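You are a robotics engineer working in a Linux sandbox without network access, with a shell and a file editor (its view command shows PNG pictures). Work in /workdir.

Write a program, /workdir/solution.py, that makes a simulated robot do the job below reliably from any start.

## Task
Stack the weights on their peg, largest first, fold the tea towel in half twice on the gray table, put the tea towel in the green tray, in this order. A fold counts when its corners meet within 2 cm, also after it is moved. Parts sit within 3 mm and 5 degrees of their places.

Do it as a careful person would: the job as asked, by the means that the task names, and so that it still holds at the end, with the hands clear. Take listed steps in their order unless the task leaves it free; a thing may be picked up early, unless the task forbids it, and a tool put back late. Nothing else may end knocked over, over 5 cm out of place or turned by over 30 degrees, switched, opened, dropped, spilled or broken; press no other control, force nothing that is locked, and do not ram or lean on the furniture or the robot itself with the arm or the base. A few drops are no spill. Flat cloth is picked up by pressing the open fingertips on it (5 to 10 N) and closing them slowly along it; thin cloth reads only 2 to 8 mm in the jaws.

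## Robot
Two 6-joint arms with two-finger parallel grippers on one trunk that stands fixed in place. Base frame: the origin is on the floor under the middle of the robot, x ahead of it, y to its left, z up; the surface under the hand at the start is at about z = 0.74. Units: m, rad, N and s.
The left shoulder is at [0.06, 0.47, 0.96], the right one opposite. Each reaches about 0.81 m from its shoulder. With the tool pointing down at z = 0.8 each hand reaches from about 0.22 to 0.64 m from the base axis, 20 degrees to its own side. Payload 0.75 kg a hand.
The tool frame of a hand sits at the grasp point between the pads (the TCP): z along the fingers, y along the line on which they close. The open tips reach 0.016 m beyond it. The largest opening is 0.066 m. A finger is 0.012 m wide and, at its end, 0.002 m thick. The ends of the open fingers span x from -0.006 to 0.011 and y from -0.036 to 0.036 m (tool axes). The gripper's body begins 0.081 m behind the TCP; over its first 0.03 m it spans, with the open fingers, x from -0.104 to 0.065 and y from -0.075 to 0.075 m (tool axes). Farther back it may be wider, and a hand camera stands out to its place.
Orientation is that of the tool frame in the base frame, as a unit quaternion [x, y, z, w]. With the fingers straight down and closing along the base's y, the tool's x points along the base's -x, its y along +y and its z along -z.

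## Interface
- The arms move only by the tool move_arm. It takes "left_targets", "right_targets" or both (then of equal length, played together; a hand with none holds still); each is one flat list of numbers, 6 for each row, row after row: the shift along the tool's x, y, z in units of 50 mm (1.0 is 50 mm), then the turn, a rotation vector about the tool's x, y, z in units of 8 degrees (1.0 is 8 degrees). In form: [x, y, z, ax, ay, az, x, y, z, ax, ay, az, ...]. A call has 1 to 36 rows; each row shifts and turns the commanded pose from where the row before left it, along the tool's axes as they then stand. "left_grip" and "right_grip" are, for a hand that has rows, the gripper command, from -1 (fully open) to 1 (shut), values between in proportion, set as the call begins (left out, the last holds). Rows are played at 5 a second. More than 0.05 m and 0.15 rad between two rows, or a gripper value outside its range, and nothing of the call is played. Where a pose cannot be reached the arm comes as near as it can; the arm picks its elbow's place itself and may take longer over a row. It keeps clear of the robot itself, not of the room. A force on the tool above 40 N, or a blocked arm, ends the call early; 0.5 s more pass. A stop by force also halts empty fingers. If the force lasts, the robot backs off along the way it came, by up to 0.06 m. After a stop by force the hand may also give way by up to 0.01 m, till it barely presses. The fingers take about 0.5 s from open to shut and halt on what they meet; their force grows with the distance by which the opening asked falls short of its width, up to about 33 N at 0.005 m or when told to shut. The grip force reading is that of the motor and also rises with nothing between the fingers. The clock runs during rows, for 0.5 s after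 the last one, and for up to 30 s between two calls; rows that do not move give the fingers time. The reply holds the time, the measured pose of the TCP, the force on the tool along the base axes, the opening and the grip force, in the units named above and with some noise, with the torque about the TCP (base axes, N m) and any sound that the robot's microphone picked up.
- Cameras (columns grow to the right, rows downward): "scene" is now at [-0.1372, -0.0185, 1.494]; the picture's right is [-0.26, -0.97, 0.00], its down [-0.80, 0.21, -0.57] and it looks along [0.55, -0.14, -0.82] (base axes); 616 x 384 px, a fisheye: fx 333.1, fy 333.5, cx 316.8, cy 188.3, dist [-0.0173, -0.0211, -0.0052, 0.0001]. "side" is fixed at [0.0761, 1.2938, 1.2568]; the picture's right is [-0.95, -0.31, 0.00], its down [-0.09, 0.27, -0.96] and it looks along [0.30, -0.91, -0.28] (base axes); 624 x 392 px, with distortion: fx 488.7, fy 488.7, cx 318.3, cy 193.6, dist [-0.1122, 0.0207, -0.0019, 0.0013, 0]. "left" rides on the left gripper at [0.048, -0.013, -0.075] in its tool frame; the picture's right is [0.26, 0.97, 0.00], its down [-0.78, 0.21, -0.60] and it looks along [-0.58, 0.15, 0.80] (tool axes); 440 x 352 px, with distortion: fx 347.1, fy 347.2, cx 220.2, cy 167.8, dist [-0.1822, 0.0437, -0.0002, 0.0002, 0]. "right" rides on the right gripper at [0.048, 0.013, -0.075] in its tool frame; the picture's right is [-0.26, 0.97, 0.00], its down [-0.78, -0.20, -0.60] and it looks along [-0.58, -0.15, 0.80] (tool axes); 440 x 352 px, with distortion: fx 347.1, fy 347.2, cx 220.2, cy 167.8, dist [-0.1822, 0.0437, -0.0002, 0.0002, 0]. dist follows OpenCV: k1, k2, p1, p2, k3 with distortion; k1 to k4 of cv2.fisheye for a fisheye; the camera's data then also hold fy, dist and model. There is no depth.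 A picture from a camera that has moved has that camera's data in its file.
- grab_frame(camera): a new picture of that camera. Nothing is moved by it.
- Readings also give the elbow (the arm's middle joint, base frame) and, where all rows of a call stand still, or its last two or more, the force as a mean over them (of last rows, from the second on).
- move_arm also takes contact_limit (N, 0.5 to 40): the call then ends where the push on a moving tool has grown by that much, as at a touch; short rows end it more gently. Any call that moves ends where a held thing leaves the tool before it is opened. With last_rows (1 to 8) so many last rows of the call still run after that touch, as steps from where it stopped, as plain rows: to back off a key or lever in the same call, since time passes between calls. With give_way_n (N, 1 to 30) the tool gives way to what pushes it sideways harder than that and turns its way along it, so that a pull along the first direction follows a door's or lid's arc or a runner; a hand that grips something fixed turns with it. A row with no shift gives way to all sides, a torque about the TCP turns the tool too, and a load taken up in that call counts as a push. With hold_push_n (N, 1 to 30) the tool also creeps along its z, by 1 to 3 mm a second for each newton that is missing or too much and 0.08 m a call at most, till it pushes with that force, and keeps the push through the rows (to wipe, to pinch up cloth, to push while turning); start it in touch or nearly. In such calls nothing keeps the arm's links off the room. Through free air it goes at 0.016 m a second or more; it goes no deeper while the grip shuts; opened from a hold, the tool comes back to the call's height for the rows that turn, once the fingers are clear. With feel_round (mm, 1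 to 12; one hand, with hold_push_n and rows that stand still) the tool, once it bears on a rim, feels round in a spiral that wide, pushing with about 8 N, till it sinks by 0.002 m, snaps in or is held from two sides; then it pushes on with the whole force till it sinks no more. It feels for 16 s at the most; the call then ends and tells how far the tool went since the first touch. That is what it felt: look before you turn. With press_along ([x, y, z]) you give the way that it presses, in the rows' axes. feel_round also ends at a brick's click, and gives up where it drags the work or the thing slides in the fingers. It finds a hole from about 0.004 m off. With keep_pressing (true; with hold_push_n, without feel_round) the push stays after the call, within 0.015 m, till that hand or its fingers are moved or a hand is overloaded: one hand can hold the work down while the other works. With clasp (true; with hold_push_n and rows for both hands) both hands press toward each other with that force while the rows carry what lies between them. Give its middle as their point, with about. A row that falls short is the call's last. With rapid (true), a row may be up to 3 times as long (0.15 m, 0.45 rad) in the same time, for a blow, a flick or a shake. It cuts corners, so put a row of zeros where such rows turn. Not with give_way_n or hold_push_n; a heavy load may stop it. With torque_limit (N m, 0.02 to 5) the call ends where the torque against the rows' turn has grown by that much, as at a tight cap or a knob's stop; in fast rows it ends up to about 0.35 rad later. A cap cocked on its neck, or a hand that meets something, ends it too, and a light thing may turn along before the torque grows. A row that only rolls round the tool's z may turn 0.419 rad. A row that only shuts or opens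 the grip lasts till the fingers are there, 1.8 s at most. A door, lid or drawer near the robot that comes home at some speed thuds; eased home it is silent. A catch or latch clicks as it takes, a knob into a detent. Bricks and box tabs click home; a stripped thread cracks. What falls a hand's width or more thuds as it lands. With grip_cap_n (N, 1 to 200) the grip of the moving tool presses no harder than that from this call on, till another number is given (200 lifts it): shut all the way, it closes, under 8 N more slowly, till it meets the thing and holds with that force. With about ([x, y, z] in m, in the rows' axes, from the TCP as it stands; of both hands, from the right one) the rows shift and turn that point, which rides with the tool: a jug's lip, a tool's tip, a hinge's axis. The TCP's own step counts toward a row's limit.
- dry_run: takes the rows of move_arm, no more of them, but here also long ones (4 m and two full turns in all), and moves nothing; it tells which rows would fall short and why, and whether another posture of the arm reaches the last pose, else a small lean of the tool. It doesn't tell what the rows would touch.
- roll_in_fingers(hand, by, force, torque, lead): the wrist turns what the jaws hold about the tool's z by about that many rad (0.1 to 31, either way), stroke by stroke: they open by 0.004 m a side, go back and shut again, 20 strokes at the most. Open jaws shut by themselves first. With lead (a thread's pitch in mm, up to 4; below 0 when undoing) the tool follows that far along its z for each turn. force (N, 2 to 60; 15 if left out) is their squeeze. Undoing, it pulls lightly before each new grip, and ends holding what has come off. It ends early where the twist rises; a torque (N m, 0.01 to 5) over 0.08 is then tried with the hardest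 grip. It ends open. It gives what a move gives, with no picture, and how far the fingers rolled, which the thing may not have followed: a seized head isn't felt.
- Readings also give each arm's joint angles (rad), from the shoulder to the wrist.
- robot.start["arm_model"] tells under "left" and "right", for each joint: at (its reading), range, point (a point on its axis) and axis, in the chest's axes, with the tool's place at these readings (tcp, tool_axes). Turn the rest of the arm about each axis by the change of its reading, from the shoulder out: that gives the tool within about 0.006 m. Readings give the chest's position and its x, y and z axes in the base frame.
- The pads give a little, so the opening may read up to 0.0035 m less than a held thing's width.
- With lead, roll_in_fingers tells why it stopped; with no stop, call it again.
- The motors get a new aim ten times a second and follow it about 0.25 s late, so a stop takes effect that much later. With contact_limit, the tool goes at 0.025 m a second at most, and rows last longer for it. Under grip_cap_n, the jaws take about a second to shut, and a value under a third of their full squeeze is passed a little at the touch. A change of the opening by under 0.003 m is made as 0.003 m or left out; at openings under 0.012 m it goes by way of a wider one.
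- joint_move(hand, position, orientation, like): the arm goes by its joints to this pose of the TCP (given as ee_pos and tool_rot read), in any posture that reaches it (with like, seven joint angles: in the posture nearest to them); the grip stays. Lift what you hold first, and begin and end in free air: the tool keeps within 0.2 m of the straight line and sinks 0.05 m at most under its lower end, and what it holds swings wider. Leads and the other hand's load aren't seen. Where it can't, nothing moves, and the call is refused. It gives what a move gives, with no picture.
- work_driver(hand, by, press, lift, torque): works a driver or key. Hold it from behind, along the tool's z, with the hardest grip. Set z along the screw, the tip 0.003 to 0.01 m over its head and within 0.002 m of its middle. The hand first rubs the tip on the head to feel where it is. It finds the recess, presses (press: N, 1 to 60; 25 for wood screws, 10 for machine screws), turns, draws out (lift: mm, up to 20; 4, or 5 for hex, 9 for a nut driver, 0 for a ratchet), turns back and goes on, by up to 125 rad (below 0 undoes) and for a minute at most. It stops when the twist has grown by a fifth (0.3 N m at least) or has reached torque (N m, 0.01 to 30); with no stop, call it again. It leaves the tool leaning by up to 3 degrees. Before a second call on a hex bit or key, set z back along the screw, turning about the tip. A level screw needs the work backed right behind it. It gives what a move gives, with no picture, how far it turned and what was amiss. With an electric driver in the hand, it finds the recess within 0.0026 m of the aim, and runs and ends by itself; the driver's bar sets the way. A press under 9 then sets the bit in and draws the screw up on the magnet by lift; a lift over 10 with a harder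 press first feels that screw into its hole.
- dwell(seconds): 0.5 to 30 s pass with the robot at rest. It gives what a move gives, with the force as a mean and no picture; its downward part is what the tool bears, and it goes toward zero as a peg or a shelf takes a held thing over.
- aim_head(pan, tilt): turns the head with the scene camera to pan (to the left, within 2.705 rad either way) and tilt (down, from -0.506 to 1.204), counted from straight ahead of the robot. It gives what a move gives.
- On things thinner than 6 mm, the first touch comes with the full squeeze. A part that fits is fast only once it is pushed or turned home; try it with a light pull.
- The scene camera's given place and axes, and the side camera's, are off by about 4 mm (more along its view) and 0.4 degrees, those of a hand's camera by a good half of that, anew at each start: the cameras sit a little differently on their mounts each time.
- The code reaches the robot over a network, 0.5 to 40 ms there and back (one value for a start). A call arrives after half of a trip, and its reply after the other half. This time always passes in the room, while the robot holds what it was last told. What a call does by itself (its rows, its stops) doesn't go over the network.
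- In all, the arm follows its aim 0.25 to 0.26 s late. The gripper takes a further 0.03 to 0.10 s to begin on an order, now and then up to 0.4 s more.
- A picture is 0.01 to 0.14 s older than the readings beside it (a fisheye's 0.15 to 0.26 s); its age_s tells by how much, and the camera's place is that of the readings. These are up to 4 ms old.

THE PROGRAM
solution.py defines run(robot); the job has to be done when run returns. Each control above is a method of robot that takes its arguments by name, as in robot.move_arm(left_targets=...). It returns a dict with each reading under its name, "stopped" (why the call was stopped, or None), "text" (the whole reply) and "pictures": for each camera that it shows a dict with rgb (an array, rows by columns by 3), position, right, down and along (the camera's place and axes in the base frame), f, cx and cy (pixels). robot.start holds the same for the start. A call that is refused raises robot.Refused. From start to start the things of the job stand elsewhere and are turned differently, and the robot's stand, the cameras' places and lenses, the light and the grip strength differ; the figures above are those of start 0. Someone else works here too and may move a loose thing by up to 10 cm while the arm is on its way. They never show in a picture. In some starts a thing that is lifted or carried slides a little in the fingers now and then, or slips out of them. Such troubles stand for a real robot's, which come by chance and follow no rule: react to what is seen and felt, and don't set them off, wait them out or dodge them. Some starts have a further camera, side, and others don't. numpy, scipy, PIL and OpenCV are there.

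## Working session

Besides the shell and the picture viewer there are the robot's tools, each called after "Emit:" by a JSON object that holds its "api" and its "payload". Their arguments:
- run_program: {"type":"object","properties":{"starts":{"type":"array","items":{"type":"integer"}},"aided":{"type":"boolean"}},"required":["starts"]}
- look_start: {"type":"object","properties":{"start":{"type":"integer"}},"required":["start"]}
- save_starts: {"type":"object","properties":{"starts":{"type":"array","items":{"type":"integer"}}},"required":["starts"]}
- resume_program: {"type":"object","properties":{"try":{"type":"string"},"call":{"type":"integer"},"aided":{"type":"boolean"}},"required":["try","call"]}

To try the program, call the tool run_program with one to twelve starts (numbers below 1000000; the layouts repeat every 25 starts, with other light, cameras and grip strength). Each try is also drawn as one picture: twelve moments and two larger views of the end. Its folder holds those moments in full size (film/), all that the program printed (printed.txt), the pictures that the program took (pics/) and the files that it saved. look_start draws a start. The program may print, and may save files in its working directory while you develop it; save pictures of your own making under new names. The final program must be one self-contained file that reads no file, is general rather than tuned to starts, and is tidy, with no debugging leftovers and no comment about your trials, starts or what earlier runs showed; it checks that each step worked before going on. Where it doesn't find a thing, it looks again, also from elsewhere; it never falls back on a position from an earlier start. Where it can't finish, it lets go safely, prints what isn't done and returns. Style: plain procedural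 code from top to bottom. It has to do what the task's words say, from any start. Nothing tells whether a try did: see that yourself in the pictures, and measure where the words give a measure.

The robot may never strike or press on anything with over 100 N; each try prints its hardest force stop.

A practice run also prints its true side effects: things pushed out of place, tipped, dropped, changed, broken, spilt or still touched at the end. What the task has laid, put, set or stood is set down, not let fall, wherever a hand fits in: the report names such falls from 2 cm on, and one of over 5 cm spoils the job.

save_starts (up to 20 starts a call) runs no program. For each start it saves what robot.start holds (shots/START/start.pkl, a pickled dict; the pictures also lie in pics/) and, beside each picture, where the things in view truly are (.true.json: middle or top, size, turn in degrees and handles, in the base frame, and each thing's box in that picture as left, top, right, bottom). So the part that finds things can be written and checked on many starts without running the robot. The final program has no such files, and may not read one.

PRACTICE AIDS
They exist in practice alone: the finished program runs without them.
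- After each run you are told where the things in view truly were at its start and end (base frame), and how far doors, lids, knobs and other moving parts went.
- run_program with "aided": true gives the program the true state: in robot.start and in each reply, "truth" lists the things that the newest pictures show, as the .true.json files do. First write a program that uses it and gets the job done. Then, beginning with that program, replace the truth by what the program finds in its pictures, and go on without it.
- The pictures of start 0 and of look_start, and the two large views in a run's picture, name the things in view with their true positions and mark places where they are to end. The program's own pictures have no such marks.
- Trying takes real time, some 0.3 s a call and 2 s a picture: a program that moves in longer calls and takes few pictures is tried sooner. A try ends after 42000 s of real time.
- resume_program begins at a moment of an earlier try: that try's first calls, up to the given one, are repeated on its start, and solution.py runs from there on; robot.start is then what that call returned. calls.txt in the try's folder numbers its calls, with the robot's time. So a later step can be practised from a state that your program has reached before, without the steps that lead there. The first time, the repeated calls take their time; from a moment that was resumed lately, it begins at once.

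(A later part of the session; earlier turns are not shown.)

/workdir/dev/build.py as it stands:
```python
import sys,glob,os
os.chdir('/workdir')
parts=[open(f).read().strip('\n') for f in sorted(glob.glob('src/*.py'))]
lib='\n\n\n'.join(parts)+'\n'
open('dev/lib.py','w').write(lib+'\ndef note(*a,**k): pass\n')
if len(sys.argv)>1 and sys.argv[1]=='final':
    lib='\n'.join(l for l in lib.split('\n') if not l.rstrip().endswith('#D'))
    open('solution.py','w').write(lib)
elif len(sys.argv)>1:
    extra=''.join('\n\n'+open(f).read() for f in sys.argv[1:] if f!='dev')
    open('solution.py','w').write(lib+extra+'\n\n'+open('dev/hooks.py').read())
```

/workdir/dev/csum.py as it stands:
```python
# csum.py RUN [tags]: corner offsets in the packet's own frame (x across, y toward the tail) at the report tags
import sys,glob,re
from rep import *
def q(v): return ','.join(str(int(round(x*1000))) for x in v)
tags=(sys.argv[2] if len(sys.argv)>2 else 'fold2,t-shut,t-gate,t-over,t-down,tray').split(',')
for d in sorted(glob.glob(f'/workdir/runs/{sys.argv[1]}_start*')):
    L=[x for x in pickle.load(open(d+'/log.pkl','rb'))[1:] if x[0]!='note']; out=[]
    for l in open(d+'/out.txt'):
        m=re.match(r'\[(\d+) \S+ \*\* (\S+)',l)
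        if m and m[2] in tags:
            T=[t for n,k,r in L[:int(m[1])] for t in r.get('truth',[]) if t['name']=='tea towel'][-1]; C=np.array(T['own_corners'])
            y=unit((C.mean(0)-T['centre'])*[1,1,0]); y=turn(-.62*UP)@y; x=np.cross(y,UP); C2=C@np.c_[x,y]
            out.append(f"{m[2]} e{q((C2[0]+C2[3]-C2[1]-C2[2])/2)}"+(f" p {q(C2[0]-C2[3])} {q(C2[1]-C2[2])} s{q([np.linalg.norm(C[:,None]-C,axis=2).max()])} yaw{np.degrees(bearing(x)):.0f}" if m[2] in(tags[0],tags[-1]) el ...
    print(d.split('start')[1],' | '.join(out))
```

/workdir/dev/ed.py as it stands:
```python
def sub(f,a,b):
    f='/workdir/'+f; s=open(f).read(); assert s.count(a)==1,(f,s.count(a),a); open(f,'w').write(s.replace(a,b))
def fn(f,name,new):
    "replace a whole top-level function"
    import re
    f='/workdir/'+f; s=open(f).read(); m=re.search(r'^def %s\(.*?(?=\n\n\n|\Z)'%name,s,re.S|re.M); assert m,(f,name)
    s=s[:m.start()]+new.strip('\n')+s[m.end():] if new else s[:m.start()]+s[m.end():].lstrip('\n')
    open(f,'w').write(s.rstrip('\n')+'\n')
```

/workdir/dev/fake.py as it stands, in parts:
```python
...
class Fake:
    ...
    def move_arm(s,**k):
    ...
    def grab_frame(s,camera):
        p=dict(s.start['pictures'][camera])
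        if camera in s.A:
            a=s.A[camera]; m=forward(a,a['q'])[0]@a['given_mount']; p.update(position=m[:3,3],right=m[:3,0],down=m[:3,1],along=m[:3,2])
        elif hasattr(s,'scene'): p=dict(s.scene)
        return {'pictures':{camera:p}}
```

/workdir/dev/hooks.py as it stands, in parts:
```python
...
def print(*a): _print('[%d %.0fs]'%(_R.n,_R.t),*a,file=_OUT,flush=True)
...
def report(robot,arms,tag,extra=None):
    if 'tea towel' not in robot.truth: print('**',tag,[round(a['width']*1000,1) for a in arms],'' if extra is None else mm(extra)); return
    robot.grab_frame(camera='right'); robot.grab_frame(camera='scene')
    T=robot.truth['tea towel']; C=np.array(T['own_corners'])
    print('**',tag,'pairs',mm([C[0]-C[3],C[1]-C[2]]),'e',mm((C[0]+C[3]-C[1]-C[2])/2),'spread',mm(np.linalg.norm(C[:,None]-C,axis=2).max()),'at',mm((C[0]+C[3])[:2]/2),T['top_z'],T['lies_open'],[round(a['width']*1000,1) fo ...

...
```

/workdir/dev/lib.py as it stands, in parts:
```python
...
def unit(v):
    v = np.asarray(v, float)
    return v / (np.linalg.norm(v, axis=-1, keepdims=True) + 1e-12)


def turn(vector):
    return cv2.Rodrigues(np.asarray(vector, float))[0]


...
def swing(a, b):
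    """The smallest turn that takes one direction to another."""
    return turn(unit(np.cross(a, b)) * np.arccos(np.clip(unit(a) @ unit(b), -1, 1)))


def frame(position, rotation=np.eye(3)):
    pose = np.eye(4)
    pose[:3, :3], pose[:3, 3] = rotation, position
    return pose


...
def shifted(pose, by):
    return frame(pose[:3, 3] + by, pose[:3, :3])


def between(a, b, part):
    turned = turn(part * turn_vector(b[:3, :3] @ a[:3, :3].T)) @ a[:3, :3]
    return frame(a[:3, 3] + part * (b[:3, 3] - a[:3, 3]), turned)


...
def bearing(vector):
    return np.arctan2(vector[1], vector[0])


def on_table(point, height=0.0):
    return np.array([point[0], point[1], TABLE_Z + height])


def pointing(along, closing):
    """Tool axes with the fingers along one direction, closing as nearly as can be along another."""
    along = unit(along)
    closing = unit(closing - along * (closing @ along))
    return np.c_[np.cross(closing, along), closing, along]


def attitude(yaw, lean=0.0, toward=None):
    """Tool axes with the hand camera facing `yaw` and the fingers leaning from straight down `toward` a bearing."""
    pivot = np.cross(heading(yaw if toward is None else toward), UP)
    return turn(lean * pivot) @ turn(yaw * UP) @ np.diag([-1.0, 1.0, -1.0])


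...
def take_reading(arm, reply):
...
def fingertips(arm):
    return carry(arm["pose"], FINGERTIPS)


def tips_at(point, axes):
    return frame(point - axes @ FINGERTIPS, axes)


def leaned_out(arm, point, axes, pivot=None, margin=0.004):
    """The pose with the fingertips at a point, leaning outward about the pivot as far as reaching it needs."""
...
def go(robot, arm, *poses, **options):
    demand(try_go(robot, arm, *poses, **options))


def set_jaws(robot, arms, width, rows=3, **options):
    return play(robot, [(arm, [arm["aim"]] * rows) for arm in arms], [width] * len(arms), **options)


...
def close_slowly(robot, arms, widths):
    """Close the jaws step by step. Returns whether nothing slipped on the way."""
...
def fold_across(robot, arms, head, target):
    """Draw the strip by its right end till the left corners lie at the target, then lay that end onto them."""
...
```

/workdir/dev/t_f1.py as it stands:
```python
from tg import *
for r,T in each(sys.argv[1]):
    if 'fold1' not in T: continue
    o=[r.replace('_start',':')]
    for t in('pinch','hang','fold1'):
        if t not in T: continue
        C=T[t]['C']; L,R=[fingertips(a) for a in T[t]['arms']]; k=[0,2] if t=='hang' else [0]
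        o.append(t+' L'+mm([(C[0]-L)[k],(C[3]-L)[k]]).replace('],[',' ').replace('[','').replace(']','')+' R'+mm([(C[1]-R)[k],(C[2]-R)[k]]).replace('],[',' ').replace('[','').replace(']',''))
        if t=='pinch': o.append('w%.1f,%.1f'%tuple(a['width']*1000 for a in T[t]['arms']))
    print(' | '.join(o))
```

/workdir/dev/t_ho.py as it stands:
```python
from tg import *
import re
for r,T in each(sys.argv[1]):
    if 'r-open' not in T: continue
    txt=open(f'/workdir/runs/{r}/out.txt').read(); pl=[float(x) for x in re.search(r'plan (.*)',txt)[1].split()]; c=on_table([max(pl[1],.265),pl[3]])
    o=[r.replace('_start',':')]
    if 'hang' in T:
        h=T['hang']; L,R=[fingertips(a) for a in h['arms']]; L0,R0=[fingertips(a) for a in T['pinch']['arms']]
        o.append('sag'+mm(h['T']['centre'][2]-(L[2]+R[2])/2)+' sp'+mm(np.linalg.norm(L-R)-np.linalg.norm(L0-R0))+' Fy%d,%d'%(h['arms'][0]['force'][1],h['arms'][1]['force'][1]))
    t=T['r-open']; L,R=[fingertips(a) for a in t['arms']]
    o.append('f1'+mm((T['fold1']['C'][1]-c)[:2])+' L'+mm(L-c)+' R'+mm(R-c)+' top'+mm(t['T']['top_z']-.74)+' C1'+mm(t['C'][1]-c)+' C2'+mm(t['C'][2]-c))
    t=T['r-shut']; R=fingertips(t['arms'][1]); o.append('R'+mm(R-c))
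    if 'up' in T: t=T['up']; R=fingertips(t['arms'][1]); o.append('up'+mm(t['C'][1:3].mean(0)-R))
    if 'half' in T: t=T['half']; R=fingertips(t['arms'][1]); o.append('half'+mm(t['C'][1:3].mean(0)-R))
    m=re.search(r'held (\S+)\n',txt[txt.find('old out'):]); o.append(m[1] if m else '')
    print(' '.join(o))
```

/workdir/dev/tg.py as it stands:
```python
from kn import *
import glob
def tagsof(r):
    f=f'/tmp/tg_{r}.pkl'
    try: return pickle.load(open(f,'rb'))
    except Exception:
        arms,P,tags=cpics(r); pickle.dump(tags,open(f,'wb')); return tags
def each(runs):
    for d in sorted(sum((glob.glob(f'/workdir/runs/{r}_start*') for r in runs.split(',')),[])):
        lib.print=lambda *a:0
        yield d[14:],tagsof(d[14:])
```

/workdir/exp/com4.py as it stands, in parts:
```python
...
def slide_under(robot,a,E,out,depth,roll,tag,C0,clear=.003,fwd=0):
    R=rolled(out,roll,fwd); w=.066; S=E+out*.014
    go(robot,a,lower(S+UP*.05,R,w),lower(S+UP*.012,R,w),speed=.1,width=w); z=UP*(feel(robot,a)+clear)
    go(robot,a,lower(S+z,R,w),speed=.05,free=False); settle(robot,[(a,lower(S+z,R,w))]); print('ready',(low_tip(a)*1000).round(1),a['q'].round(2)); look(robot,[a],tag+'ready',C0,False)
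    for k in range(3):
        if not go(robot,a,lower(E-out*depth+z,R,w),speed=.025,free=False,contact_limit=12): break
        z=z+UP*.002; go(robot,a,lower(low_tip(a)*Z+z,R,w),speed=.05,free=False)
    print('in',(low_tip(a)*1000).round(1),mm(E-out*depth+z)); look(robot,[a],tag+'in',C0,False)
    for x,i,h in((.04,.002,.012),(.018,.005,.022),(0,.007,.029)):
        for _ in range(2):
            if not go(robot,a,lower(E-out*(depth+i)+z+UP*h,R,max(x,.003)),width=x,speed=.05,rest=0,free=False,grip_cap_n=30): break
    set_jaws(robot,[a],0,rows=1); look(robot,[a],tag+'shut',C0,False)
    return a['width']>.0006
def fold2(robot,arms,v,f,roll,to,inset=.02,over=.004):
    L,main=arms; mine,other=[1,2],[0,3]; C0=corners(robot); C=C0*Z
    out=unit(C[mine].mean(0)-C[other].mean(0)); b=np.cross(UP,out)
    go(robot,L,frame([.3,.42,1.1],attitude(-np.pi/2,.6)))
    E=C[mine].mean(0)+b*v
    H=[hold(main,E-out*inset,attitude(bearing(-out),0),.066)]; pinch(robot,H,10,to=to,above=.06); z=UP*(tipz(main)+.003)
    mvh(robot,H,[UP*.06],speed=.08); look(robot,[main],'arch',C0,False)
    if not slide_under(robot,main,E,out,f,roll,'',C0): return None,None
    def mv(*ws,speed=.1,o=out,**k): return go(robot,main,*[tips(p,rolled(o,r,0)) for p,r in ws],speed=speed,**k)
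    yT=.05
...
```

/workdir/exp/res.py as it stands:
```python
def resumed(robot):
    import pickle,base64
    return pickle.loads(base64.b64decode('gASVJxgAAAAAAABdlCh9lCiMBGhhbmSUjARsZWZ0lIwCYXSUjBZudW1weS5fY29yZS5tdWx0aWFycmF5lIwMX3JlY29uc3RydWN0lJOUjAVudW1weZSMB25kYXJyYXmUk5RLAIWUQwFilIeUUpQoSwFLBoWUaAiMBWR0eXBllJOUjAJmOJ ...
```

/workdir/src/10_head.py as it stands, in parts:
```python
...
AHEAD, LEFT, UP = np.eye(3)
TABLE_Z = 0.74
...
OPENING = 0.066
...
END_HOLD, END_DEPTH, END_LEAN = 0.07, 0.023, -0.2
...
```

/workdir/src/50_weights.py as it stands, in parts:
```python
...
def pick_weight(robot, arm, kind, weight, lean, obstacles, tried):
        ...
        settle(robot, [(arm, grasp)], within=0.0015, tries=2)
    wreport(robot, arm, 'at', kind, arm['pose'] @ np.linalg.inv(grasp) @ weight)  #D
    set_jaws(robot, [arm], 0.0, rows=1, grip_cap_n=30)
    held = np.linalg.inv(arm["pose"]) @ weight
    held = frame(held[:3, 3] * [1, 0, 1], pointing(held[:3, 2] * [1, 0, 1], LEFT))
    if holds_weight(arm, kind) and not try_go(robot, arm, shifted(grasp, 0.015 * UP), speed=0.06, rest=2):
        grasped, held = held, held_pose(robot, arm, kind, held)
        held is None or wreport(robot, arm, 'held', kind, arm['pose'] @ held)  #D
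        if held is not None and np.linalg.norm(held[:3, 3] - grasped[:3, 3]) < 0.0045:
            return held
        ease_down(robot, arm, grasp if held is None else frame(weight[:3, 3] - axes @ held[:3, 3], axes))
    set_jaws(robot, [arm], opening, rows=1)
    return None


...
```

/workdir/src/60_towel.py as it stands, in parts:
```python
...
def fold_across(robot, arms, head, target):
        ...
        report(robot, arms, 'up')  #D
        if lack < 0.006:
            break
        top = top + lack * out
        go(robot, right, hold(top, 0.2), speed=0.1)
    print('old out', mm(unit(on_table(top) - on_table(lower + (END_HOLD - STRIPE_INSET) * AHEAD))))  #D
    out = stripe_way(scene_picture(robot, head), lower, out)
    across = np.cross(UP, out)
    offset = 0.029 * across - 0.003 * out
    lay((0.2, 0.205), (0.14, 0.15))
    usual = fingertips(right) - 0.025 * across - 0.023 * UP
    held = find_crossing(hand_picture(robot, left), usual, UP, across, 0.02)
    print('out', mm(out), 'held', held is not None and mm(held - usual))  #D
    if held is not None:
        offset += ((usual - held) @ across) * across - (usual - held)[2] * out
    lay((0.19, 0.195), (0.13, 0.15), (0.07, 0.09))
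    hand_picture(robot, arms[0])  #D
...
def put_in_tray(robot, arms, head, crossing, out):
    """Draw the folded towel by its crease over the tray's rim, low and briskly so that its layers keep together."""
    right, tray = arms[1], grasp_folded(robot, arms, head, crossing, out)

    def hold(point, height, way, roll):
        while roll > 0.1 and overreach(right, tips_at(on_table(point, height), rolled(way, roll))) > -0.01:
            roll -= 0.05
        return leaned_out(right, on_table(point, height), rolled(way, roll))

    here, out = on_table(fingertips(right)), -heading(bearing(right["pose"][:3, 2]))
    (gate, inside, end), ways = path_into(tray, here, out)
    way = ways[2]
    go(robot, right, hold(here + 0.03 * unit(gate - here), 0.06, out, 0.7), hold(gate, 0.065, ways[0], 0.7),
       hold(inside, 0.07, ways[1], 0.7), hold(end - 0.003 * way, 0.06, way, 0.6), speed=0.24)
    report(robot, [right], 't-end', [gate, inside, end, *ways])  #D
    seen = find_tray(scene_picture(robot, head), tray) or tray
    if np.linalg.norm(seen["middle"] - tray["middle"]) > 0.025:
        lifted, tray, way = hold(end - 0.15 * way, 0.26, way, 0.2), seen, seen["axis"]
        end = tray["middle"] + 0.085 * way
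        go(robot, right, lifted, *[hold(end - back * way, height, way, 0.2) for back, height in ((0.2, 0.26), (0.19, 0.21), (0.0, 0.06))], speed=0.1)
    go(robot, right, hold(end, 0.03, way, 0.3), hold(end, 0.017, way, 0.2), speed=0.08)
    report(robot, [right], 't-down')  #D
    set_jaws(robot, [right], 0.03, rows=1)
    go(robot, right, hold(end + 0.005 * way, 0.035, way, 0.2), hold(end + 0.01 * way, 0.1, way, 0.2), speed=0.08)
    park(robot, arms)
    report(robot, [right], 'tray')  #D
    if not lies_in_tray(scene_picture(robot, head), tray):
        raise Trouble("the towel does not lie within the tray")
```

```bash
cd /workdir/dev; cp -r ../src ../src_033; python3 csum.py 033 fold2,t-shut,t-end,tray; python3 t_f1.py 033; python3 t_ho.py 033; grep -h -E "stopped|reach|sound|Not done|NOT" ../runs/033_start*/out.txt | cut -c1-200; python3 wsum.py 033 41
```

```text
41 fold2 e-6,-1 p -2,12 5,-7 s14 yaw-1 | t-shut e-6,-1 | t-end e-3,0 | tray e-3,0 p -2,14 9,-3 s14 yaw4
48 fold2 e-7,-4 p 0,12 4,-10 s17 yaw-2 | t-shut e-7,-5 | t-end e-2,-6 | tray e-2,-6 p 3,18 6,-9 s20 yaw31
51 fold2 e-10,0 p 1,13 7,-5 s17 yaw-2 | t-shut e-10,0 | t-end e-6,2 | tray e-6,2 p -1,13 9,-1 s15 yaw4
53 fold2 e-7,-6 p 1,12 5,-5 s16 yaw-2 | t-shut e-6,-6 | t-end e-1,-3 | tray e-1,-3 p 0,13 10,0 s13 yaw26
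55 fold2 e-5,-3 p 1,13 7,-10 s15 yaw-1 | t-shut e-5,-1 | t-end e-1,-1 | tray e-1,-2 p 0,17 9,-3 s17 yaw16
57 fold2 e-5,1 p -2,11 4,-3 s12 yaw0 | t-shut e-3,1 | t-end e2,4 | tray e2,3 p -1,13 7,1 s13 yaw-6
58 fold2 e-11,-5 p -1,13 3,-6 s18 yaw-1 | t-shut e-11,-4 | t-end e-9,-6 | tray e-9,-7 p 1,17 4,-4 s19 yaw35
61 fold2 e-4,4 p -2,12 2,-12 s17 yaw-4 | t-shut e-3,4 | t-end e-1,6 | tray e-1,6 p 1,15 5,-2 s15 yaw18
62 fold2 e-6,-2 p 1,12 5,-6 s13 yaw-1 | t-shut e-5,-2 | t-end e-2,-2 | tray e-2,-3 p 1,15 7,-4 s15 yaw7
63 fold2 e0,2 p 0,15 5,-8 s15 yaw1 | t-shut e0,2 | t-end e2,1 | tray e2,1 p 3,19 6,-5 s20 yaw24
70 fold2 e-12,-7 p 0,12 5,-8 s20 yaw-1 | t-shut e-12,-8 | t-end e-10,-8 | tray e-9,-8 p 0,15 7,-6 s20 yaw8
99 fold2 e-9,-6 p -2,12 3,-9 s18 yaw-1 | t-shut e-8,-4 | t-end e-3,0 | tray e-3,0 p 0,14 11,3 s14 yaw13
033:41 | pinch L-142 135 R-143 134 | w4.6,2.2 | hang L-3,-142 -2,-144 R-13,-146 -3,-146 | fold1 L-137 -135 R-145 -141
033:48 | pinch L-137 142 R-141 136 | w3.3,3.7 | hang L2,-145 0,-146 R-3,-148 4,-147 | fold1 L-136 -138 R-141 -140
033:51 | pinch L-145 133 R-140 138 | w4.3,5.0 | hang L-12,-142 -6,-143 R-4,-147 4,-146 | fold1 L-136 -137 R-143 -141
033:53 | pinch L-140 139 R-133 142 | w5.0,4.7 | hang L-4,-143 1,-144 R-5,-145 2,-147 | fold1 L-137 -137 R-135 -135
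033:55 | pinch L-148 130 R-149 127 | w4.6,5.0 | hang L-6,-143 -8,-145 R-13,-147 -7,-146 | fold1 L-148 -150 R-149 -148
033:57 | pinch L-140 136 R-143 135 | w4.9,4.7 | hang L-2,-145 -3,-144 R-13,-142 -6,-143 | fold1 L-132 -130 R-141 -140
033:58 | pinch L-145 133 R-137 139 | w5.3,4.8 | hang L-13,-143 -8,-144 R-4,-146 4,-144 | fold1 L-140 -139 R-131 -126
033:61 | pinch L-132 143 R-135 140 | w4.4,5.9 | hang L-3,-143 4,-145 R3,-146 8,-146 | fold1 L-131 -129 R-140 -137
033:62 | pinch L-140 137 R-133 143 | w3.0,5.9 | hang L-1,-142 -2,-143 R-6,-144 4,-145 | fold1 L-137 -137 R-132 -131
033:63 | pinch L-145 135 R-137 138 | w5.2,2.6 | hang L-5,-145 1,-146 R-7,-145 2,-144 | fold1 L-144 -144 R-141 -134
033:70 | pinch L-142 133 R-137 140 | w2.4,5.0 | hang L-8,-141 -9,-144 R-10,-146 -2,-147 | fold1 L-135 -138 R-138 -137
033:99 | pinch L-141 136 R-140 136 | w2.3,2.5 | hang L-2,-142 -1,-143 R-4,-146 2,-146 | fold1 L-142 -140 R-137 -131
033:41 sag-72 sp1 Fy-2,3 f1[-9,5] L[32,72,120] R[26,52,138] top150 C1[-15,-5,15] C2[16,-11,5] R[19,39,64] up[-44,-52,16] half[-65,-27,33] [-5,0,10]
033:48 sag-75 sp3 Fy-3,2 f1[-5,11] L[32,73,118] R[28,52,136] top148 C1[-5,-1,12] C2[-4,-14,12] R[22,38,64] up[-54,-40,15] half[-55,30,13] [-3,0,4]
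033:51 sag-73 sp3 Fy-2,3 f1[-8,12] L[36,75,118] R[28,54,137] top150 C1[-4,3,14] C2[-3,-11,13] R[19,39,64] up[-61,-25,17] half[-47,14,9] [0,0,0]
033:53 sag-72 sp0 Fy-5,4 f1[4,2] L[34,74,118] R[25,52,136] top152 C1[-2,-5,12] C2[10,-19,8] R[21,39,64] up[-26,-60,3] half[-54,-43,23] [-5,0,6]
033:55 sag-74 sp3 Fy-3,2 f1[-12,8] L[33,72,119] R[26,53,138] top151 C1[-8,0,17] C2[1,-15,13] R[19,39,65] up[-56,-35,19] half[-60,4,24] [1,0,6]
033:57 sag-71 sp-1 Fy-3,5 f1[-4,6] L[35,75,119] R[27,53,137] top150 C1[-26,0,21] C2[10,-8,7] R[21,39,65] up[-32,-60,8] half[-56,-42,20] [0,0,10]
033:58 sag-73 sp2 Fy-2,3 f1[6,3] L[35,74,119] R[26,53,136] top152 C1[-9,-4,16] C2[18,-13,8] R[21,39,63] up[-50,-46,15] half[-65,9,28] [-2,0,9]
033:61 sag-73 sp3 Fy-3,3 f1[-1,11] L[32,74,119] R[30,51,136] top152 C1[-8,3,13] C2[-6,-10,13] R[21,39,64] up[-52,-42,14] half[-63,3,21] [-2,0,4]
033:62 sag-70 sp-1 Fy-6,4 f1[7,7] L[35,75,117] R[26,53,136] top149 C1[-11,-1,18] C2[17,-10,7] R[20,40,65] up[-20,-58,2] half[-52,-42,21] [-2,0,6]
033:63 sag-72 sp-1 Fy-4,4 f1[-2,7] L[33,75,116] R[26,52,137] top153 C1[0,1,11] C2[2,-13,11] R[21,39,65] up[-38,-52,4] half[-58,-38,17] [-2,0,3]
033:70 sag-73 sp3 Fy-3,3 f1[2,5] L[35,74,120] R[28,53,136] top150 C1[-3,-3,13] C2[-5,-17,13] R[21,39,64] up[-34,-54,9] half[-65,-18,28] [-7,-1,6]
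033:99 sag-72 sp1 Fy-4,4 f1[2,5] L[33,74,120] R[26,53,138] top153 C1[-2,1,12] C2[-1,-12,12] R[20,40,64] up[-37,-51,7] half[-59,-31,21] [-4,0,5]
[210 282s]    [call 210 stopped: stopped in row 1 (left hand): the force on the tool passed its limit at 44 N (the readings are from after the stop); the commanded pose is now the measured one]
[116 156s]    [call 116 stopped: stopped in row 7 (left hand): the held thing left the tool; the commanded pose is now the measured one]
[238 309s] PEG NOT SEEN
[239 311s]    [call 239 stopped: stopped in row 5 (left hand): the force on the tool changed by as much as was asked; the commanded pose now lies on the row's line, as far along as the tool got]
[241 315s]    [call 241 stopped: stopped in row 6 (left hand): the force on the tool changed by as much as was asked; the commanded pose now lies on the row's line, as far along as the tool got]
== 033_start41
48 peg[0,0,0]t12 moved
66 peg[-26,-2,1]t0 blu[-1,0,2]p14 in[0,-1,84] seat[0,-1,20]
104 peg[-27,-3,1]t0 ora[-3,0,2]p8 SLID[0,0,2,11,32,-2] SLID[0,0,1,12,23,-2] in[0,0,86] seat[0,-1,37]
151 peg[-26,-3,2]t1 pur[-2,0,4]p11
176 peg[-26,-3,1]t1 pur[-2,0,4]p10
201 peg[-26,-3,2]t1 STOP@210(d): the force on the tool passed i) pur[1,-1,11]p9
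223 peg[-26,-3,1]t1 pur[1,0,1]p9 in[0,0,83] seat[1,0,48]
258 peg[-25,-4,1]t1 yel[1,0,2]p9 in[0,-1,83] seat[-3,0,60]
298 peg[-25,-3,2]t1 red[0,0,1]p10 in[0,0,83] seat[0,0,76]
337 peg[-24,-3,2]t2
```

```bash
cd /workdir/dev && cat > t_p.py <<'E'
# corner positions in the packet frame at the tags, relative to C0
from tg import *
for r,T in each(sys.argv[1]):
    if 'tray' not in T: continue
    o=[r.replace('_start',':')]
    for t in sys.argv[2].split(','):
        if t not in T: o.append(t+' -'); continue
        C=T[t]['C']; c=np.array(T[t]['T']['centre'])
        y=unit((C.mean(0)-c)*[1,1,0]); y=turn(-.62*UP)@y; x=np.cross(y,UP); D=(C-C[0])@np.c_[x,y]
        o.append(t+' '+' '.join('%3d,%3d'%tuple(np.round(D[k]*1000)) for k in(3,1,2))+' s%.0f'%(1000*np.linalg.norm(C[:,None]-C,axis=2).max()))
    print(' | '.join(o),'yaw%.0f'%np.degrees(bearing(x)), 'nudged' in T)
E
python3 t_p.py 030,031,033 fold2,t-shut,t-end,tray; awk -F'[][ ]' '$2>=150 && $2<=260' ../runs/033_start41/out.txt | grep -v " fit " | cut -c1-200
```

```text
030:26 | fold2  36,-14  14, -5   4, -4 s39 | t-shut  35,-13  13, -5   3, -3 s37 | t-end   8, -3   8,-11  -5,-14 s18 | tray   8, -3   8, -9  -3,-11 s16 yaw-3 True
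030:27 | fold2   2,-13  10,  0   5,  8 s22 | t-shut   3,-13  10, -1   3,  4 s18 | t-end   3,-13   6, -2  -5, -3 s14 | tray   3,-14   6, -2  -5, -2 s16 yaw-1 False
030:32 | fold2   4,-13   0, -1  -7,  3 s20 | t-shut   4,-12   0,  0  -7,  3 s19 | t-end   7, -9  -2, -9 -13,-12 s21 | tray   7, -9  -2, -9 -13,-12 s21 yaw-11 True
030:33 | fold2   4,-15  13, -5   3, -4 s15 | t-shut   4,-15  13, -5   3, -4 s15 | t-end   6,-12  12, -6  -1,-10 s14 | tray   6,-12  12, -5  -1,-10 s14 yaw29 False
030:34 | fold2   0,-14   3,-12   0, -1 s14 | t-shut   0,-14   3,-12   0, -1 s14 | t-end  -2,-19   0,-21  -6,-14 s21 | tray  -2,-19   0,-20  -5,-12 s21 yaw32 False
030:38 | fold2   0,-14   1, -3  -5,  0 s16 | t-shut  -1,-14   0, -3  -6,  0 s16 | t-end  -2,-17  -2, -9  -7, -6 s17 | tray  -2,-17  -2, -9  -7, -6 s17 yaw14 False
030:40 | fold2   2,-13   7, -4   2,  4 s18 | t-shut   2,-13   7, -5   1,  4 s18 | t-end   1,-15   7, -7 -21,-34 s40 | tray   1,-15   7, -7 -23,-31 s38 yaw-6 True
030:43 | fold2   1,-13   7, -3  -4, -4 s13 | t-shut   1,-13   8, -3  -3, -4 s13 | t-end   1,-14   4,-10  -7,-12 s15 | tray   2,-14   4,-10  -7,-11 s15 yaw10 False
030:44 | fold2   9,-12   7, -9  -2, -9 s15 | t-shut   9,-13   6, -9  -3, -9 s16 | t-end   9,-13   4,-19  -8,-23 s25 | tray   9,-13   4,-19  -8,-23 s25 yaw5 False
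030:45 | fold2   4,-13  12, -4   1, -1 s14 | t-shut   5,-13  12, -4   1, -1 s14 | t-end   5,-13   5,-12  -7,-12 s15 | tray   6,-12   5,-12  -7,-13 s16 yaw-0 False
030:46 | fold2   1,-13   5, -7  -5, -3 s13 | t-shut   2,-14   4, -7  -4, -3 s14 | t-end   1,-14   0,-18 -10,-17 s21 | tray   1,-14   1,-22 -10,-20 s23 yaw7 False
031:25 | fold2  -1,-13   9, -2   1,  6 s20 | t-shut  -1,-13   9, -2   0,  5 s19 | t-end   0,-15   7, -2  -4,  4 s20 | tray  -1,-17   6, -2  -4,  5 s22 yaw-3 False
031:28 | fold2   7, -9  54, -8  33,  0 s54 | t-shut   7,-10  53, -9  31, -1 s54 | t-end   3,-13  40,-10  -1, -5 s41 | tray   3,-14  41, -8   1,  0 s42 yaw27 False
031:30 | fold2   0,-10  11, -1   3,  6 s17 | t-shut   1,-10  11, -1   1,  4 s15 | t-end  -1,-13   7, -1  -6, -2 s15 | tray  -1,-15   6, -1  -7, -2 s15 yaw21 False
031:31 | fold2   1,-13   8, -6   5,  1 s16 | t-shut   1,-13   7, -7   5,  1 s16 | t-end   1,-12   7, -7   2, -6 s12 | tray   1,-12   7, -7   3, -5 s12 yaw-0 False
031:35 | fold2   1,-13   5, -9  -3,  1 s15 | t-shut   1,-12   5, -8  -3,  2 s15 | t-end   2,-16  -2,-19 -11,-15 s20 | tray   2,-16  -1,-18 -11,-15 s20 yaw-11 False
031:36 | fold2  41, -2  17,  3   9,  1 s41 | t-shut  41, -3  15,  2   7, -1 s41 | t-end  34, -4  10, -3   6, -7 s35 | tray  35, -6  10, -4   6, -7 s35 yaw16 True
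031:37 | fold2  -3,-14  16,-186  -9,-23 s187 | t-shut  -3,-14  15,-183  -8,-24 s184 | t-end  -2,-15   9,-182 -12,-23 s185 | tray  -3,-16   9,-187 -12,-23 s187 yaw-3 False
031:39 | fold2   3,-11   8, -7  -1, -5 s11 | t-shut   3,-11   8, -6  -2, -5 s11 | t-end  -2,-15   4,-14  -5,-13 s15 | tray  -3,-16   4,-14  -5,-14 s16 yaw28 False
031:47 | fold2   0,-13  11, -4   4,  2 s17 | t-shut  -1,-15  11, -5   3,  1 s18 | t-end   0,-17   8, -5  -3, -3 s17 | tray   1,-18   8, -3  -3, -1 s18 yaw-2 False
031:59 | fold2  -3,-12   1,-12  -4, -1 s13 | t-shut  -4,-13  -1,-13  -7, -5 s14 | t-end  -3,-14  -4,-11 -13, -9 s17 | tray  -4,-15  -3,-11 -14,-10 s18 yaw32 False
031:65 | fold2   2,-12   7, -3   1,  7 s20 | t-shut   2,-13   7, -4   0,  6 s20 | t-end   1,-16   3, -4  -5,  1 s19 | tray   1,-18   4, -3  -5,  3 s22 yaw1 True
031:74 | fold2  -1,-13  13, -5   5,  0 s17 | t-shut  -1,-13  11, -4   2, -1 s16 | t-end  -2,-14   8, -5  -6,-11 s16 | tray  -2,-16   8, -4  -6, -9 s16 yaw13 False
033:41 | fold2   2,-12  10, -9   5, -2 s14 | t-shut   1,-12  10, -8   4, -2 s13 | t-end   2,-15   8, -9  -1, -7 s15 | tray   2,-14   8, -9   0, -6 s14 yaw4 False
033:48 | fold2   0,-12   9, -7   5,  3 s17 | t-shut  -2,-13   9, -7   4,  3 s18 | t-end  -3,-17   4, -6  -2,  2 s20 | tray  -3,-18   4, -7  -3,  2 s20 yaw31 False
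033:51 | fold2  -1,-13  13, -9   6, -4 s17 | t-shut  -1,-13  13,-10   5, -4 s17 | t-end   1,-13  10,-10   2, -8 s15 | tray   1,-13  11, -9   2, -8 s15 yaw4 False
033:53 | fold2  -1,-12   9, -3   4,  2 s16 | t-shut  -1,-12   9, -3   3,  2 s16 | t-end   0,-13   6, -4  -4, -4 s13 | tray   0,-13   6, -4  -4, -4 s13 yaw26 False
033:55 | fold2  -1,-13   8, -9   1,  1 s15 | t-shut  -1,-12   8, -8   0, -2 s12 | t-end  -1,-16   5, -8  -4, -5 s16 | tray   0,-17   5, -8  -4, -5 s17 yaw16 False
033:57 | fold2   2,-11   8, -8   4, -5 s12 | t-shut   1,-11   7, -8   1, -5 s11 | t-end   1,-13   2,-10  -5,-11 s13 | tray   1,-13   2, -9  -5,-10 s13 yaw-6 True
033:58 | fold2   1,-13  13, -5  10,  1 s18 | t-shut   0,-13  12, -5   9,  1 s18 | t-end  -1,-17  10, -5   6,  0 s19 | tray  -1,-17  11, -4   6,  0 s19 yaw35 False
033:61 | fold2   2,-12   6,-16   4, -4 s17 | t-shut   2,-12   5,-15   2, -5 s16 | t-end  -1,-15   3,-14  -2,-12 s15 | tray  -1,-15   3,-14  -2,-12 s15 yaw18 True
033:62 | fold2  -1,-12   8, -7   3, -1 s13 | t-shut  -1,-12   8, -7   1, -1 s13 | t-end  -1,-14   5, -7  -1, -3 s14 | tray  -1,-15   5, -7  -1, -3 s15 yaw7 False
033:63 | fold2   0,-15   3,-13  -2, -5 s15 | t-shut  -1,-15   3,-13  -2, -5 s15 | t-end  -3,-19  -1,-13  -7, -8 s20 | tray  -3,-19  -1,-13  -7, -8 s20 yaw24 False
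033:70 | fold2   0,-12  15, -3  10,  5 s20 | t-shut  -1,-12  14, -3  10,  6 s22 | t-end  -1,-14  13, -2   6,  3 s19 | tray   0,-15  13, -3   5,  3 s20 yaw8 False
033:99 | fold2   2,-12  12, -5   9,  4 s18 | t-shut   2,-13  11, -5   6,  0 s15 | t-end  -1,-14   8, -6  -3, -8 s14 | tray   0,-14   8, -6  -3, -9 s14 yaw13 False
[151 196s] ## peg stand w66.0 F [0,0,1] err [5.0,1.5,-0.2] tilt 1/0
[156 203s] ## seen purple w66.0 F [-3,3,1] err [4.8,1.8,-0.2] tilt 2/0
[156 203s] grasp purple 23 0.23 0.15
[158 208s] ## ready purple w66.0 F [1,0,1] err [4.4,1.5,-0.5] tilt 1/0
[162 213s] ## at purple w60.1 F [-1,1,1] inhand [3.0,-0.0,11.3] [-10.8  -1.3] err [4.8,0.3,-0.5] tilt 1/0
[165 216s] ## held purple w42.5 F [0,0,-4] inhand [1.4,0.5,14.9] [-11.1  -0.4] err [7.4,2.4,-3.3] tilt 1/1
[172 226s] ## seen orange w66.0 F [-5,1,-1] err [3.7,1.3,-1.8] tilt 1/0
[176 232s] ## peg stand w66.0 F [-3,0,1] err [5.1,1.2,-0.8] tilt 1/0
[180 238s] ## seen purple w66.0 F [-2,2,-1] err [4.6,1.6,-1.0] tilt 2/0
[180 238s] grasp purple 25 0.31 0.15
[182 244s] ## ready purple w66.0 F [0,0,2] err [4.3,1.5,-0.5] tilt 0/0
[187 250s] ## at purple w60.1 F [-1,2,1] inhand [3.0,0.0,11.3] [-9.7 -2. ] err [5.3,1.3,-0.0] tilt 1/0
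[190 253s] ## held purple w43.3 F [2,-4,-4] inhand [1.2,0.4,15.5] [-10.2  -1.5] err [6.9,2.7,-3.4] tilt 1/1
[197 262s] ## seen orange w66.0 F [-5,1,-1] err [4.0,1.4,-2.1] tilt 1/0
[201 268s] ## peg stand w66.0 F [1,0,1] err [4.9,1.1,-0.4] tilt 1/0
[205 274s] ## seen purple w66.0 F [-3,1,0] err [5.1,1.0,-0.7] tilt 2/0
[205 274s] grasp purple 9 0.3 0.15
[207 278s] ## ready purple w66.0 F [1,-1,2] err [5.0,0.9,-1.5] tilt 1/0
[209 281s] ## at purple w60.1 F [1,2,8] inhand [3.0,0.0,11.3] [-8.8  2. ] err [5.4,0.3,-0.5] tilt 1/0
[210 282s]    [call 210 stopped: stopped in row 1 (left hand): the force on the tool passed its limit at 44 N (the readings are from after the stop); the commanded pose is now the measured one]
[212 283s] ## held purple w42.7 F [-1,0,-3] inhand [4.1,-0.7,22.3] [-9.2  2.3] err [5.0,2.4,-1.2] tilt 1/0
[219 295s] ## seen orange w65.6 F [-5,1,0] err [4.1,1.3,-2.0] tilt 1/0
[223 301s] ## peg stand w65.6 F [-3,0,0] err [5.1,1.1,-0.7] tilt 1/0
[227 307s] ## seen purple w65.6 F [-2,2,0] err [5.2,1.8,-1.2] tilt 3/0
[227 307s] grasp purple 27 0.36 0.15
[229 312s] ## ready purple w65.6 F [0,-1,2] err [4.8,2.1,-1.0] tilt 1/0
[231 315s] ## at purple w59.6 F [-2,1,2] inhand [3.0,-0.0,11.3] [-10.4  -2.3] err [5.8,2.3,-0.5] tilt 1/0
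[234 318s] ## held purple w43.1 F [2,-2,-4] inhand [4.0,-0.0,12.0] [-8.9 -0.9] err [4.8,1.1,-1.3] tilt 2/2
[242 328s] ## over purple w42.7 F [4,-1,-2] inhand [4.3,0.1,12.5] [-7.7 -0.4] est [0.5,-0.1,102.4] err [4.8,1.2,-3.3] tilt 2/1 true [0,0,105] 0
[244 331s] ## in purple w42.7 F [1,0,1] est [-0.3,0.5,82.9] err [5.3,1.7,-2.8] tilt 2/1 true [-1,0,85] 0
[246 334s] ## seat purple w42.7 F [-6,2,1] est [1.2,-0.4,48.3] err [4.3,1.7,-2.4] tilt 1/1 true [1,0,50] 1
[254 342s] ## seen purple w65.6 F [-5,0,-1] err [4.1,1.6,-2.0] tilt 1/0
[258 348s] ## peg stand w65.6 F [1,0,1] err [5.7,1.9,-0.7] tilt 1/0
```

```bash
cd /workdir/dev && cat > /tmp/e3.py <<'E'
from ed import *
T='src/60_towel.py'
sub(T,'offset = 0.029 * across - 0.003 * out','offset = 0.025 * across - 0.002 * out')
sub(T,'way, 0.6), speed=0.24)','way, 0.6), speed=0.16)')
sub('src/50_weights.py','grasped[:3, 3]) < 0.0045:','grasped[:3, 3]) < 0.004 + 0.0006 * len(tried):')
E
PYTHONPATH=. python3 /tmp/e3.py
python3 - <<'E'
from tg import *
T=tagsof('031_start37'); print(fingertips(T['fold1']['arms'][0]))
E
python3 mkresume.py 031_start37 317; cd ..; cat > exp/h1.py <<'E'
def run(robot):
    arms,head,W=resumed(robot)
    for a in arms: take_reading(a,robot.move_arm(**{a['hand']+'_targets':[0]*6}))
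    corner=on_table([0.31,-0.21]); left,right=arms
    hinge = unit(corner - on_table([0.448,0.196]))
    upward, inward, _ = turn(hinge * 1.5).T
    normal = np.cross(inward, upward)
    foot = corner + 0.006 * UP
    standing = frame(foot, pointing(0.81 * inward - 0.58 * upward, -normal))
    level = frame(foot, pointing(np.cos(END_LEAN) * inward + np.sin(END_LEAN) * upward, -normal))
    def astride(depth, height, part=1.0):
        return tips_at(foot + depth * inward + height * upward + 0.004 * normal, between(standing, level, part)[:3, :3])
    def rep(tag):
        robot.grab_frame(camera='left'); report(robot,arms,tag)
    set_jaws(robot, [right], OPENING, rows=1)
    go(robot, right, astride(-0.05, END_HOLD+0.01), speed=0.1)
    rep('away')
    P=left['pose']; tip=fingertips(left)
    go(robot,left,tips_at(tip+0.015*UP,P[:3,:3]),speed=0.06,rest=2); rep('lift')
    go(robot,left,tips_at(tip+0.015*UP,swing(P[:3,2],P[:3,2]+0.5*upward)@P[:3,:3]),speed=0.06,rest=2); rep('pitch')
    go(robot,left,P,speed=0.06,rest=2); rep('back')
    arc=[leaned_out(left,foot+turn(-hinge*a)@(tip-foot),P[:3,:3]) for a in (0.0,0.35,0.7,1.05)]
    go(robot,left,*arc[1:],speed=0.1,rest=2); rep('low')
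    go(robot,left,*arc[-2::-1],speed=0.1,rest=2); rep('again')
E
python3 dev/build.py exp/res.py exp/h1.py
```

```text
[0.4494 0.194  0.7574]
```

Emit:
{"api": "resume_program", "payload": {"try": "031_start37", "call": 317, "aided": true}}

```text
start 37: the program ran to its end; ended at 427 s after 27 calls; force stops 0; side effects: tea towel is still touched; picture: runs/034_start37/film.png
truly, at the start (base frame, m): peg stand middle [0.652, 0.342, 0.793], turned 28.0 degrees; blue pattern weight middle [0.345, 0.386, 0.756], turned -30.0 degrees; orange pattern weight middle [0.475, 0.317, 0.756], turned -153.0 degrees; purple pattern weight middle [0.536, 0.41, 0.756], turned -98.0 degrees; yellow pattern weight middle [0.332, 0.3, 0.755], turned -79.0 degrees; red pattern weight middle [0.411, 0.282, 0.752], turned 14.0 degrees; tea towel middle [0.521, 0.047, 0.741], its own corners [[0.359, 0.277, 0.741], [0.362, -0.166, 0.741], [0.677, -0.175, 0.742], [0.675, 0.268, 0.741]], 100% lying open; gray table top [0.682, -0.13, 0.74], turned 90.0 degrees; linen tray top [0.616, -0.373, 0.744], turned -103.0 degrees; weights board middle [0.483, 0.393, 0.744], turned 92.0 degrees
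truly, at the end (base frame, m): peg stand middle [0.612, 0.343, 0.795], turned 29.0 degrees; blue pattern weight middle [0.612, 0.343, 0.768], turned 25.0 degrees; orange pattern weight middle [0.612, 0.343, 0.782], turned -146.0 degrees; purple pattern weight middle [0.611, 0.342, 0.796], turned -94.0 degrees; yellow pattern weight middle [0.611, 0.344, 0.81], turned 62.0 degrees; red pattern weight middle [0.611, 0.343, 0.824], turned 74.0 degrees; tea towel middle [0.374, -0.009, 0.763], its own corners [[0.322, 0.208, 0.741], [0.375, -0.181, 0.748], [0.391, -0.159, 0.741], [0.32, 0.195, 0.741]], 36% lying open; gray table top [0.682, -0.13, 0.74], turned 90.0 degrees; linen tray top [0.616, -0.373, 0.744], turned -103.0 degrees; green tray middle [0.616, -0.373, 0.755], turned -103.0 degrees
```

```bash
cd /workdir/dev && cut -c1-200 ../runs/034_start37/out.txt; python3 rv.py 034_start37 'away|pitch|low|again' scene,right,left 3 0.75 .35 R
```

```text
[0 0s] VAR 1
[7 412s] ** away pairs [[2,13,0],[-61,26,25]] e [16,424,-13] spread 443 at [322,228] 0.882 0.36 [2.0, 65.6] 
[11 414s] ** lift pairs [[1,13,0],[-27,-3,14]] e [-26,412,-7] spread 420 at [324,226] 0.894 0.35 [2.0, 65.6] 
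[15 416s] ** pitch pairs [[3,13,0],[-14,-10,16]] e [-15,386,-17] spread 398 at [330,212] 0.904 0.4 [2.0, 65.6] 
[19 419s] ** back pairs [[3,13,0],[-25,-15,2]] e [-13,395,-1] spread 409 at [330,212] 0.878 0.39 [2.0, 65.6] 
[23 422s] ** low pairs [[2,13,0],[-12,-14,12]] e [-66,364,-6] spread 382 at [321,202] 0.881 0.39 [2.0, 65.6] 
[27 426s] ** again pairs [[2,13,0],[-16,-22,7]] e [-62,372,-4] spread 393 at [321,202] 0.877 0.36 [2.0, 65.6] 
[27 426s] real 285 s, cpu 2 s
12
```

View /workdir/view/a.png

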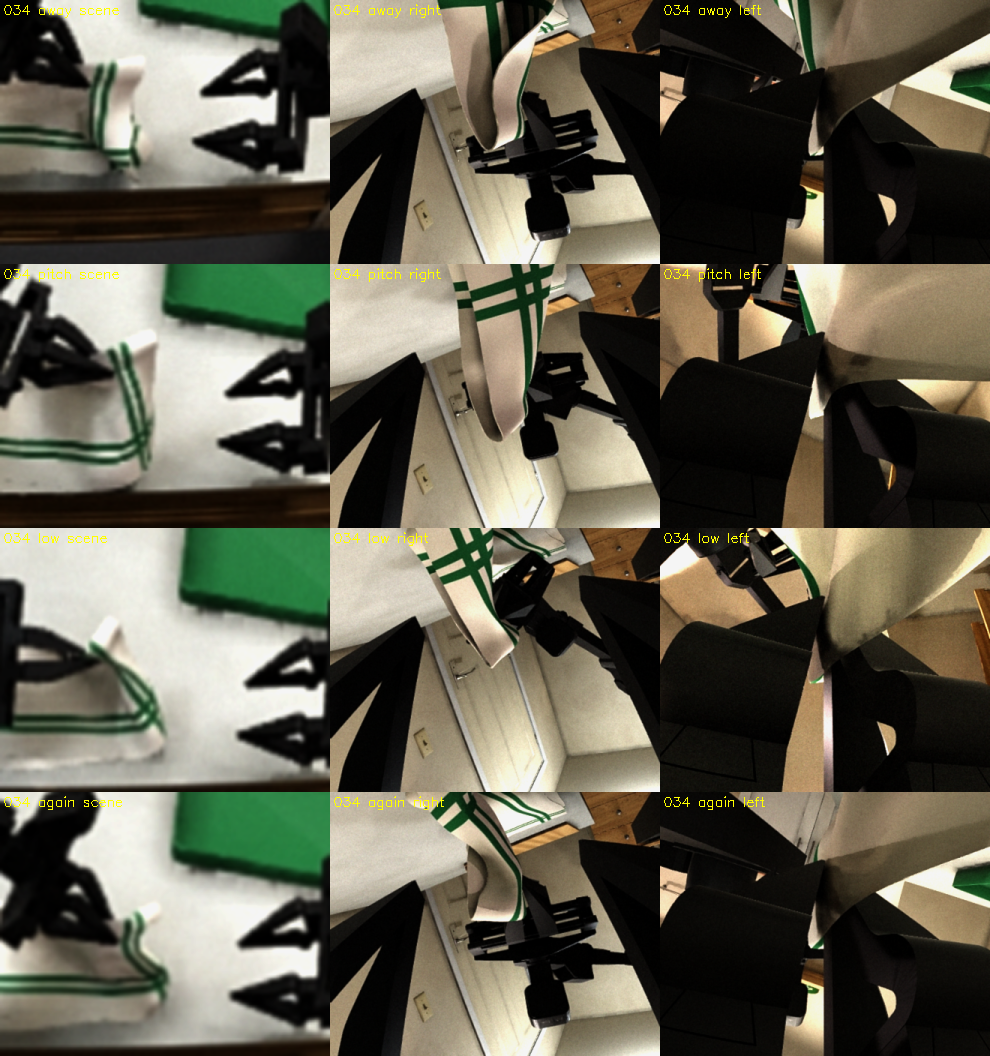

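```bash
cd /workdir; python3 - <<'E'
s=open('exp/h1.py').read()
s=s[:s.index("    set_jaws(robot, [right], OPENING, rows=1)")]+'''    for k in range(3):
        set_jaws(robot, [right], OPENING, rows=1)
        go(robot, right, astride(-0.03, END_HOLD), speed=0.1)
        go(robot, left, shifted(left["pose"], 0.01 * UP), speed=0.06)
        rep('lift')
        foot = foot + 0.01 * UP + 0.004 * inward
        go(robot, right, astride(-0.03, 0.16, 0.5), astride(0.02, 0.16, 0.5), speed=0.1)
        set_jaws(robot, [right], 0.055, rows=1)
        go(robot, right, astride(0.03, 0.102), speed=0.07)
        set_jaws(robot, [right], 0.018, rows=1)
        go(robot, right, astride(END_DEPTH, END_HOLD), speed=0.05)
        close_slowly(robot, [right], [0.0, 0.0])
        rep('r-shut')
        if right['width']>0.0019: break
    set_jaws(robot, [left], OPENING, rows=1)
    go(robot, left, shifted(left["pose"], -0.05 * left['pose'][:3,2] + 0.03 * UP), frame([corner[0] + 0.08, 0.2, TABLE_Z + 0.16], attitude(-np.pi / 2, 0.4)))
    fold_across(robot, arms, head, on_table([0.31, -0.026]))
'''
open('exp/h2.py','w').write(s)
E
python3 dev/build.py exp/res.py exp/h2.py
```

```text
(no output)
```

Emit:
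{"api": "resume_program", "payload": {"try": "031_start37", "call": 317, "aided": true}}

```text
start 37: the program ran to its end; ended at 460 s after 54 calls; force stops 0; side effects: none; picture: runs/035_start37/film.png
truly, at the start (base frame, m): peg stand middle [0.652, 0.342, 0.793], turned 28.0 degrees; blue pattern weight middle [0.345, 0.386, 0.756], turned -30.0 degrees; orange pattern weight middle [0.475, 0.317, 0.756], turned -153.0 degrees; purple pattern weight middle [0.536, 0.41, 0.756], turned -98.0 degrees; yellow pattern weight middle [0.332, 0.3, 0.755], turned -79.0 degrees; red pattern weight middle [0.411, 0.282, 0.752], turned 14.0 degrees; tea towel middle [0.521, 0.047, 0.741], its own corners [[0.359, 0.277, 0.741], [0.362, -0.166, 0.741], [0.677, -0.175, 0.742], [0.675, 0.268, 0.741]], 100% lying open; gray table top [0.682, -0.13, 0.74], turned 90.0 degrees; linen tray top [0.616, -0.373, 0.744], turned -103.0 degrees; weights board middle [0.483, 0.393, 0.744], turned 92.0 degrees
truly, at the end (base frame, m): peg stand middle [0.612, 0.343, 0.795], turned 29.0 degrees; blue pattern weight middle [0.612, 0.343, 0.768], turned 25.0 degrees; orange pattern weight middle [0.612, 0.343, 0.782], turned -146.0 degrees; purple pattern weight middle [0.611, 0.342, 0.796], turned -94.0 degrees; yellow pattern weight middle [0.611, 0.344, 0.81], turned 62.0 degrees; red pattern weight middle [0.611, 0.343, 0.824], turned 74.0 degrees; tea towel middle [0.38, -0.003, 0.746], its own corners [[0.329, 0.228, 0.741], [0.341, -0.19, 0.741], [0.361, -0.193, 0.741], [0.326, 0.214, 0.741]], 47% lying open; gray table top [0.682, -0.13, 0.74], turned 90.0 degrees; linen tray top [0.616, -0.373, 0.744], turned -103.0 degrees; weights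 board middle [0.483, 0.393, 0.744], turned 92.0 degrees; green tray middle [0.616, -0.373, 0.755], turned -103.0 degrees
ion.py", line 1693, in run
    try: _run(_R)
         ~~~~^^^^
  File "solution.py", line 1660, in run
    fold_across(robot, arms, head, on_table([0.31, -0.026]))
    ~~~~~~~~~~~^^^^^^^^^^^^^^^^^^^^^^^^^^^^^^^^^^^^^^^^^^^^^
  File "solution.py", line 1420, in fold_across
    raise Trouble("lost the towel while drawing it into place")
<run_path>.Trouble: lost the towel while drawing it into place
```

```bash
cd /workdir/dev && cut -c1-200 ../runs/035_start37/out.txt
```

```text
[0 0s] VAR 1
[8 413s] ** lift pairs [[2,13,0],[-66,8,30]] e [7,422,-15] spread 434 at [322,228] 0.887 0.35 [2.0, 65.6] 
[18 423s] ** r-shut pairs [[2,14,0],[-77,-2,32]] e [2,415,-16] spread 426 at [323,227] 0.893 0.35 [2.0, 0.0] 
[24 427s] ** lift pairs [[2,13,0],[-20,-6,12]] e [-36,398,-6] spread 409 at [324,226] 0.897 0.34 [2.0, 66.0] 
[34 436s] ** r-shut pairs [[2,13,0],[-14,-10,13]] e [-38,388,-9] spread 400 at [325,224] 0.902 0.35 [2.0, 0.0] 
[40 440s] ** lift pairs [[2,13,0],[-14,-12,12]] e [-40,382,-16] spread 397 at [327,222] 0.909 0.35 [2.0, 66.0] 
[50 450s] ** r-shut pairs [[2,13,0],[-11,-14,13]] e [-42,376,-20] spread 393 at [327,220] 0.912 0.35 [2.0, 0.0] 
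[54 460s] crossing 0.19 [350.   5. 743.] [ 0. 51.  0.]
[54 460s] Traceback (most recent call last):
  File "solution.py", line 1693, in run
    try: _run(_R)
         ~~~~^^^^
  File "solution.py", line 1660, in run
    fold_across(robot, arms, head, on_table([0.31, -0.026]))
    ~~~~~~~~~~~^^^^^^^^^^^^^^^^^^^^^^^^^^^^^^^^^^^^^^^^^^^^^
  File "solution.py", line 1420, in fold_across
    raise Trouble("lost the towel while drawing it into place")
<run_path>.Trouble: lost the towel while drawing it into place

[54 460s] real 616 s, cpu 1 s
```

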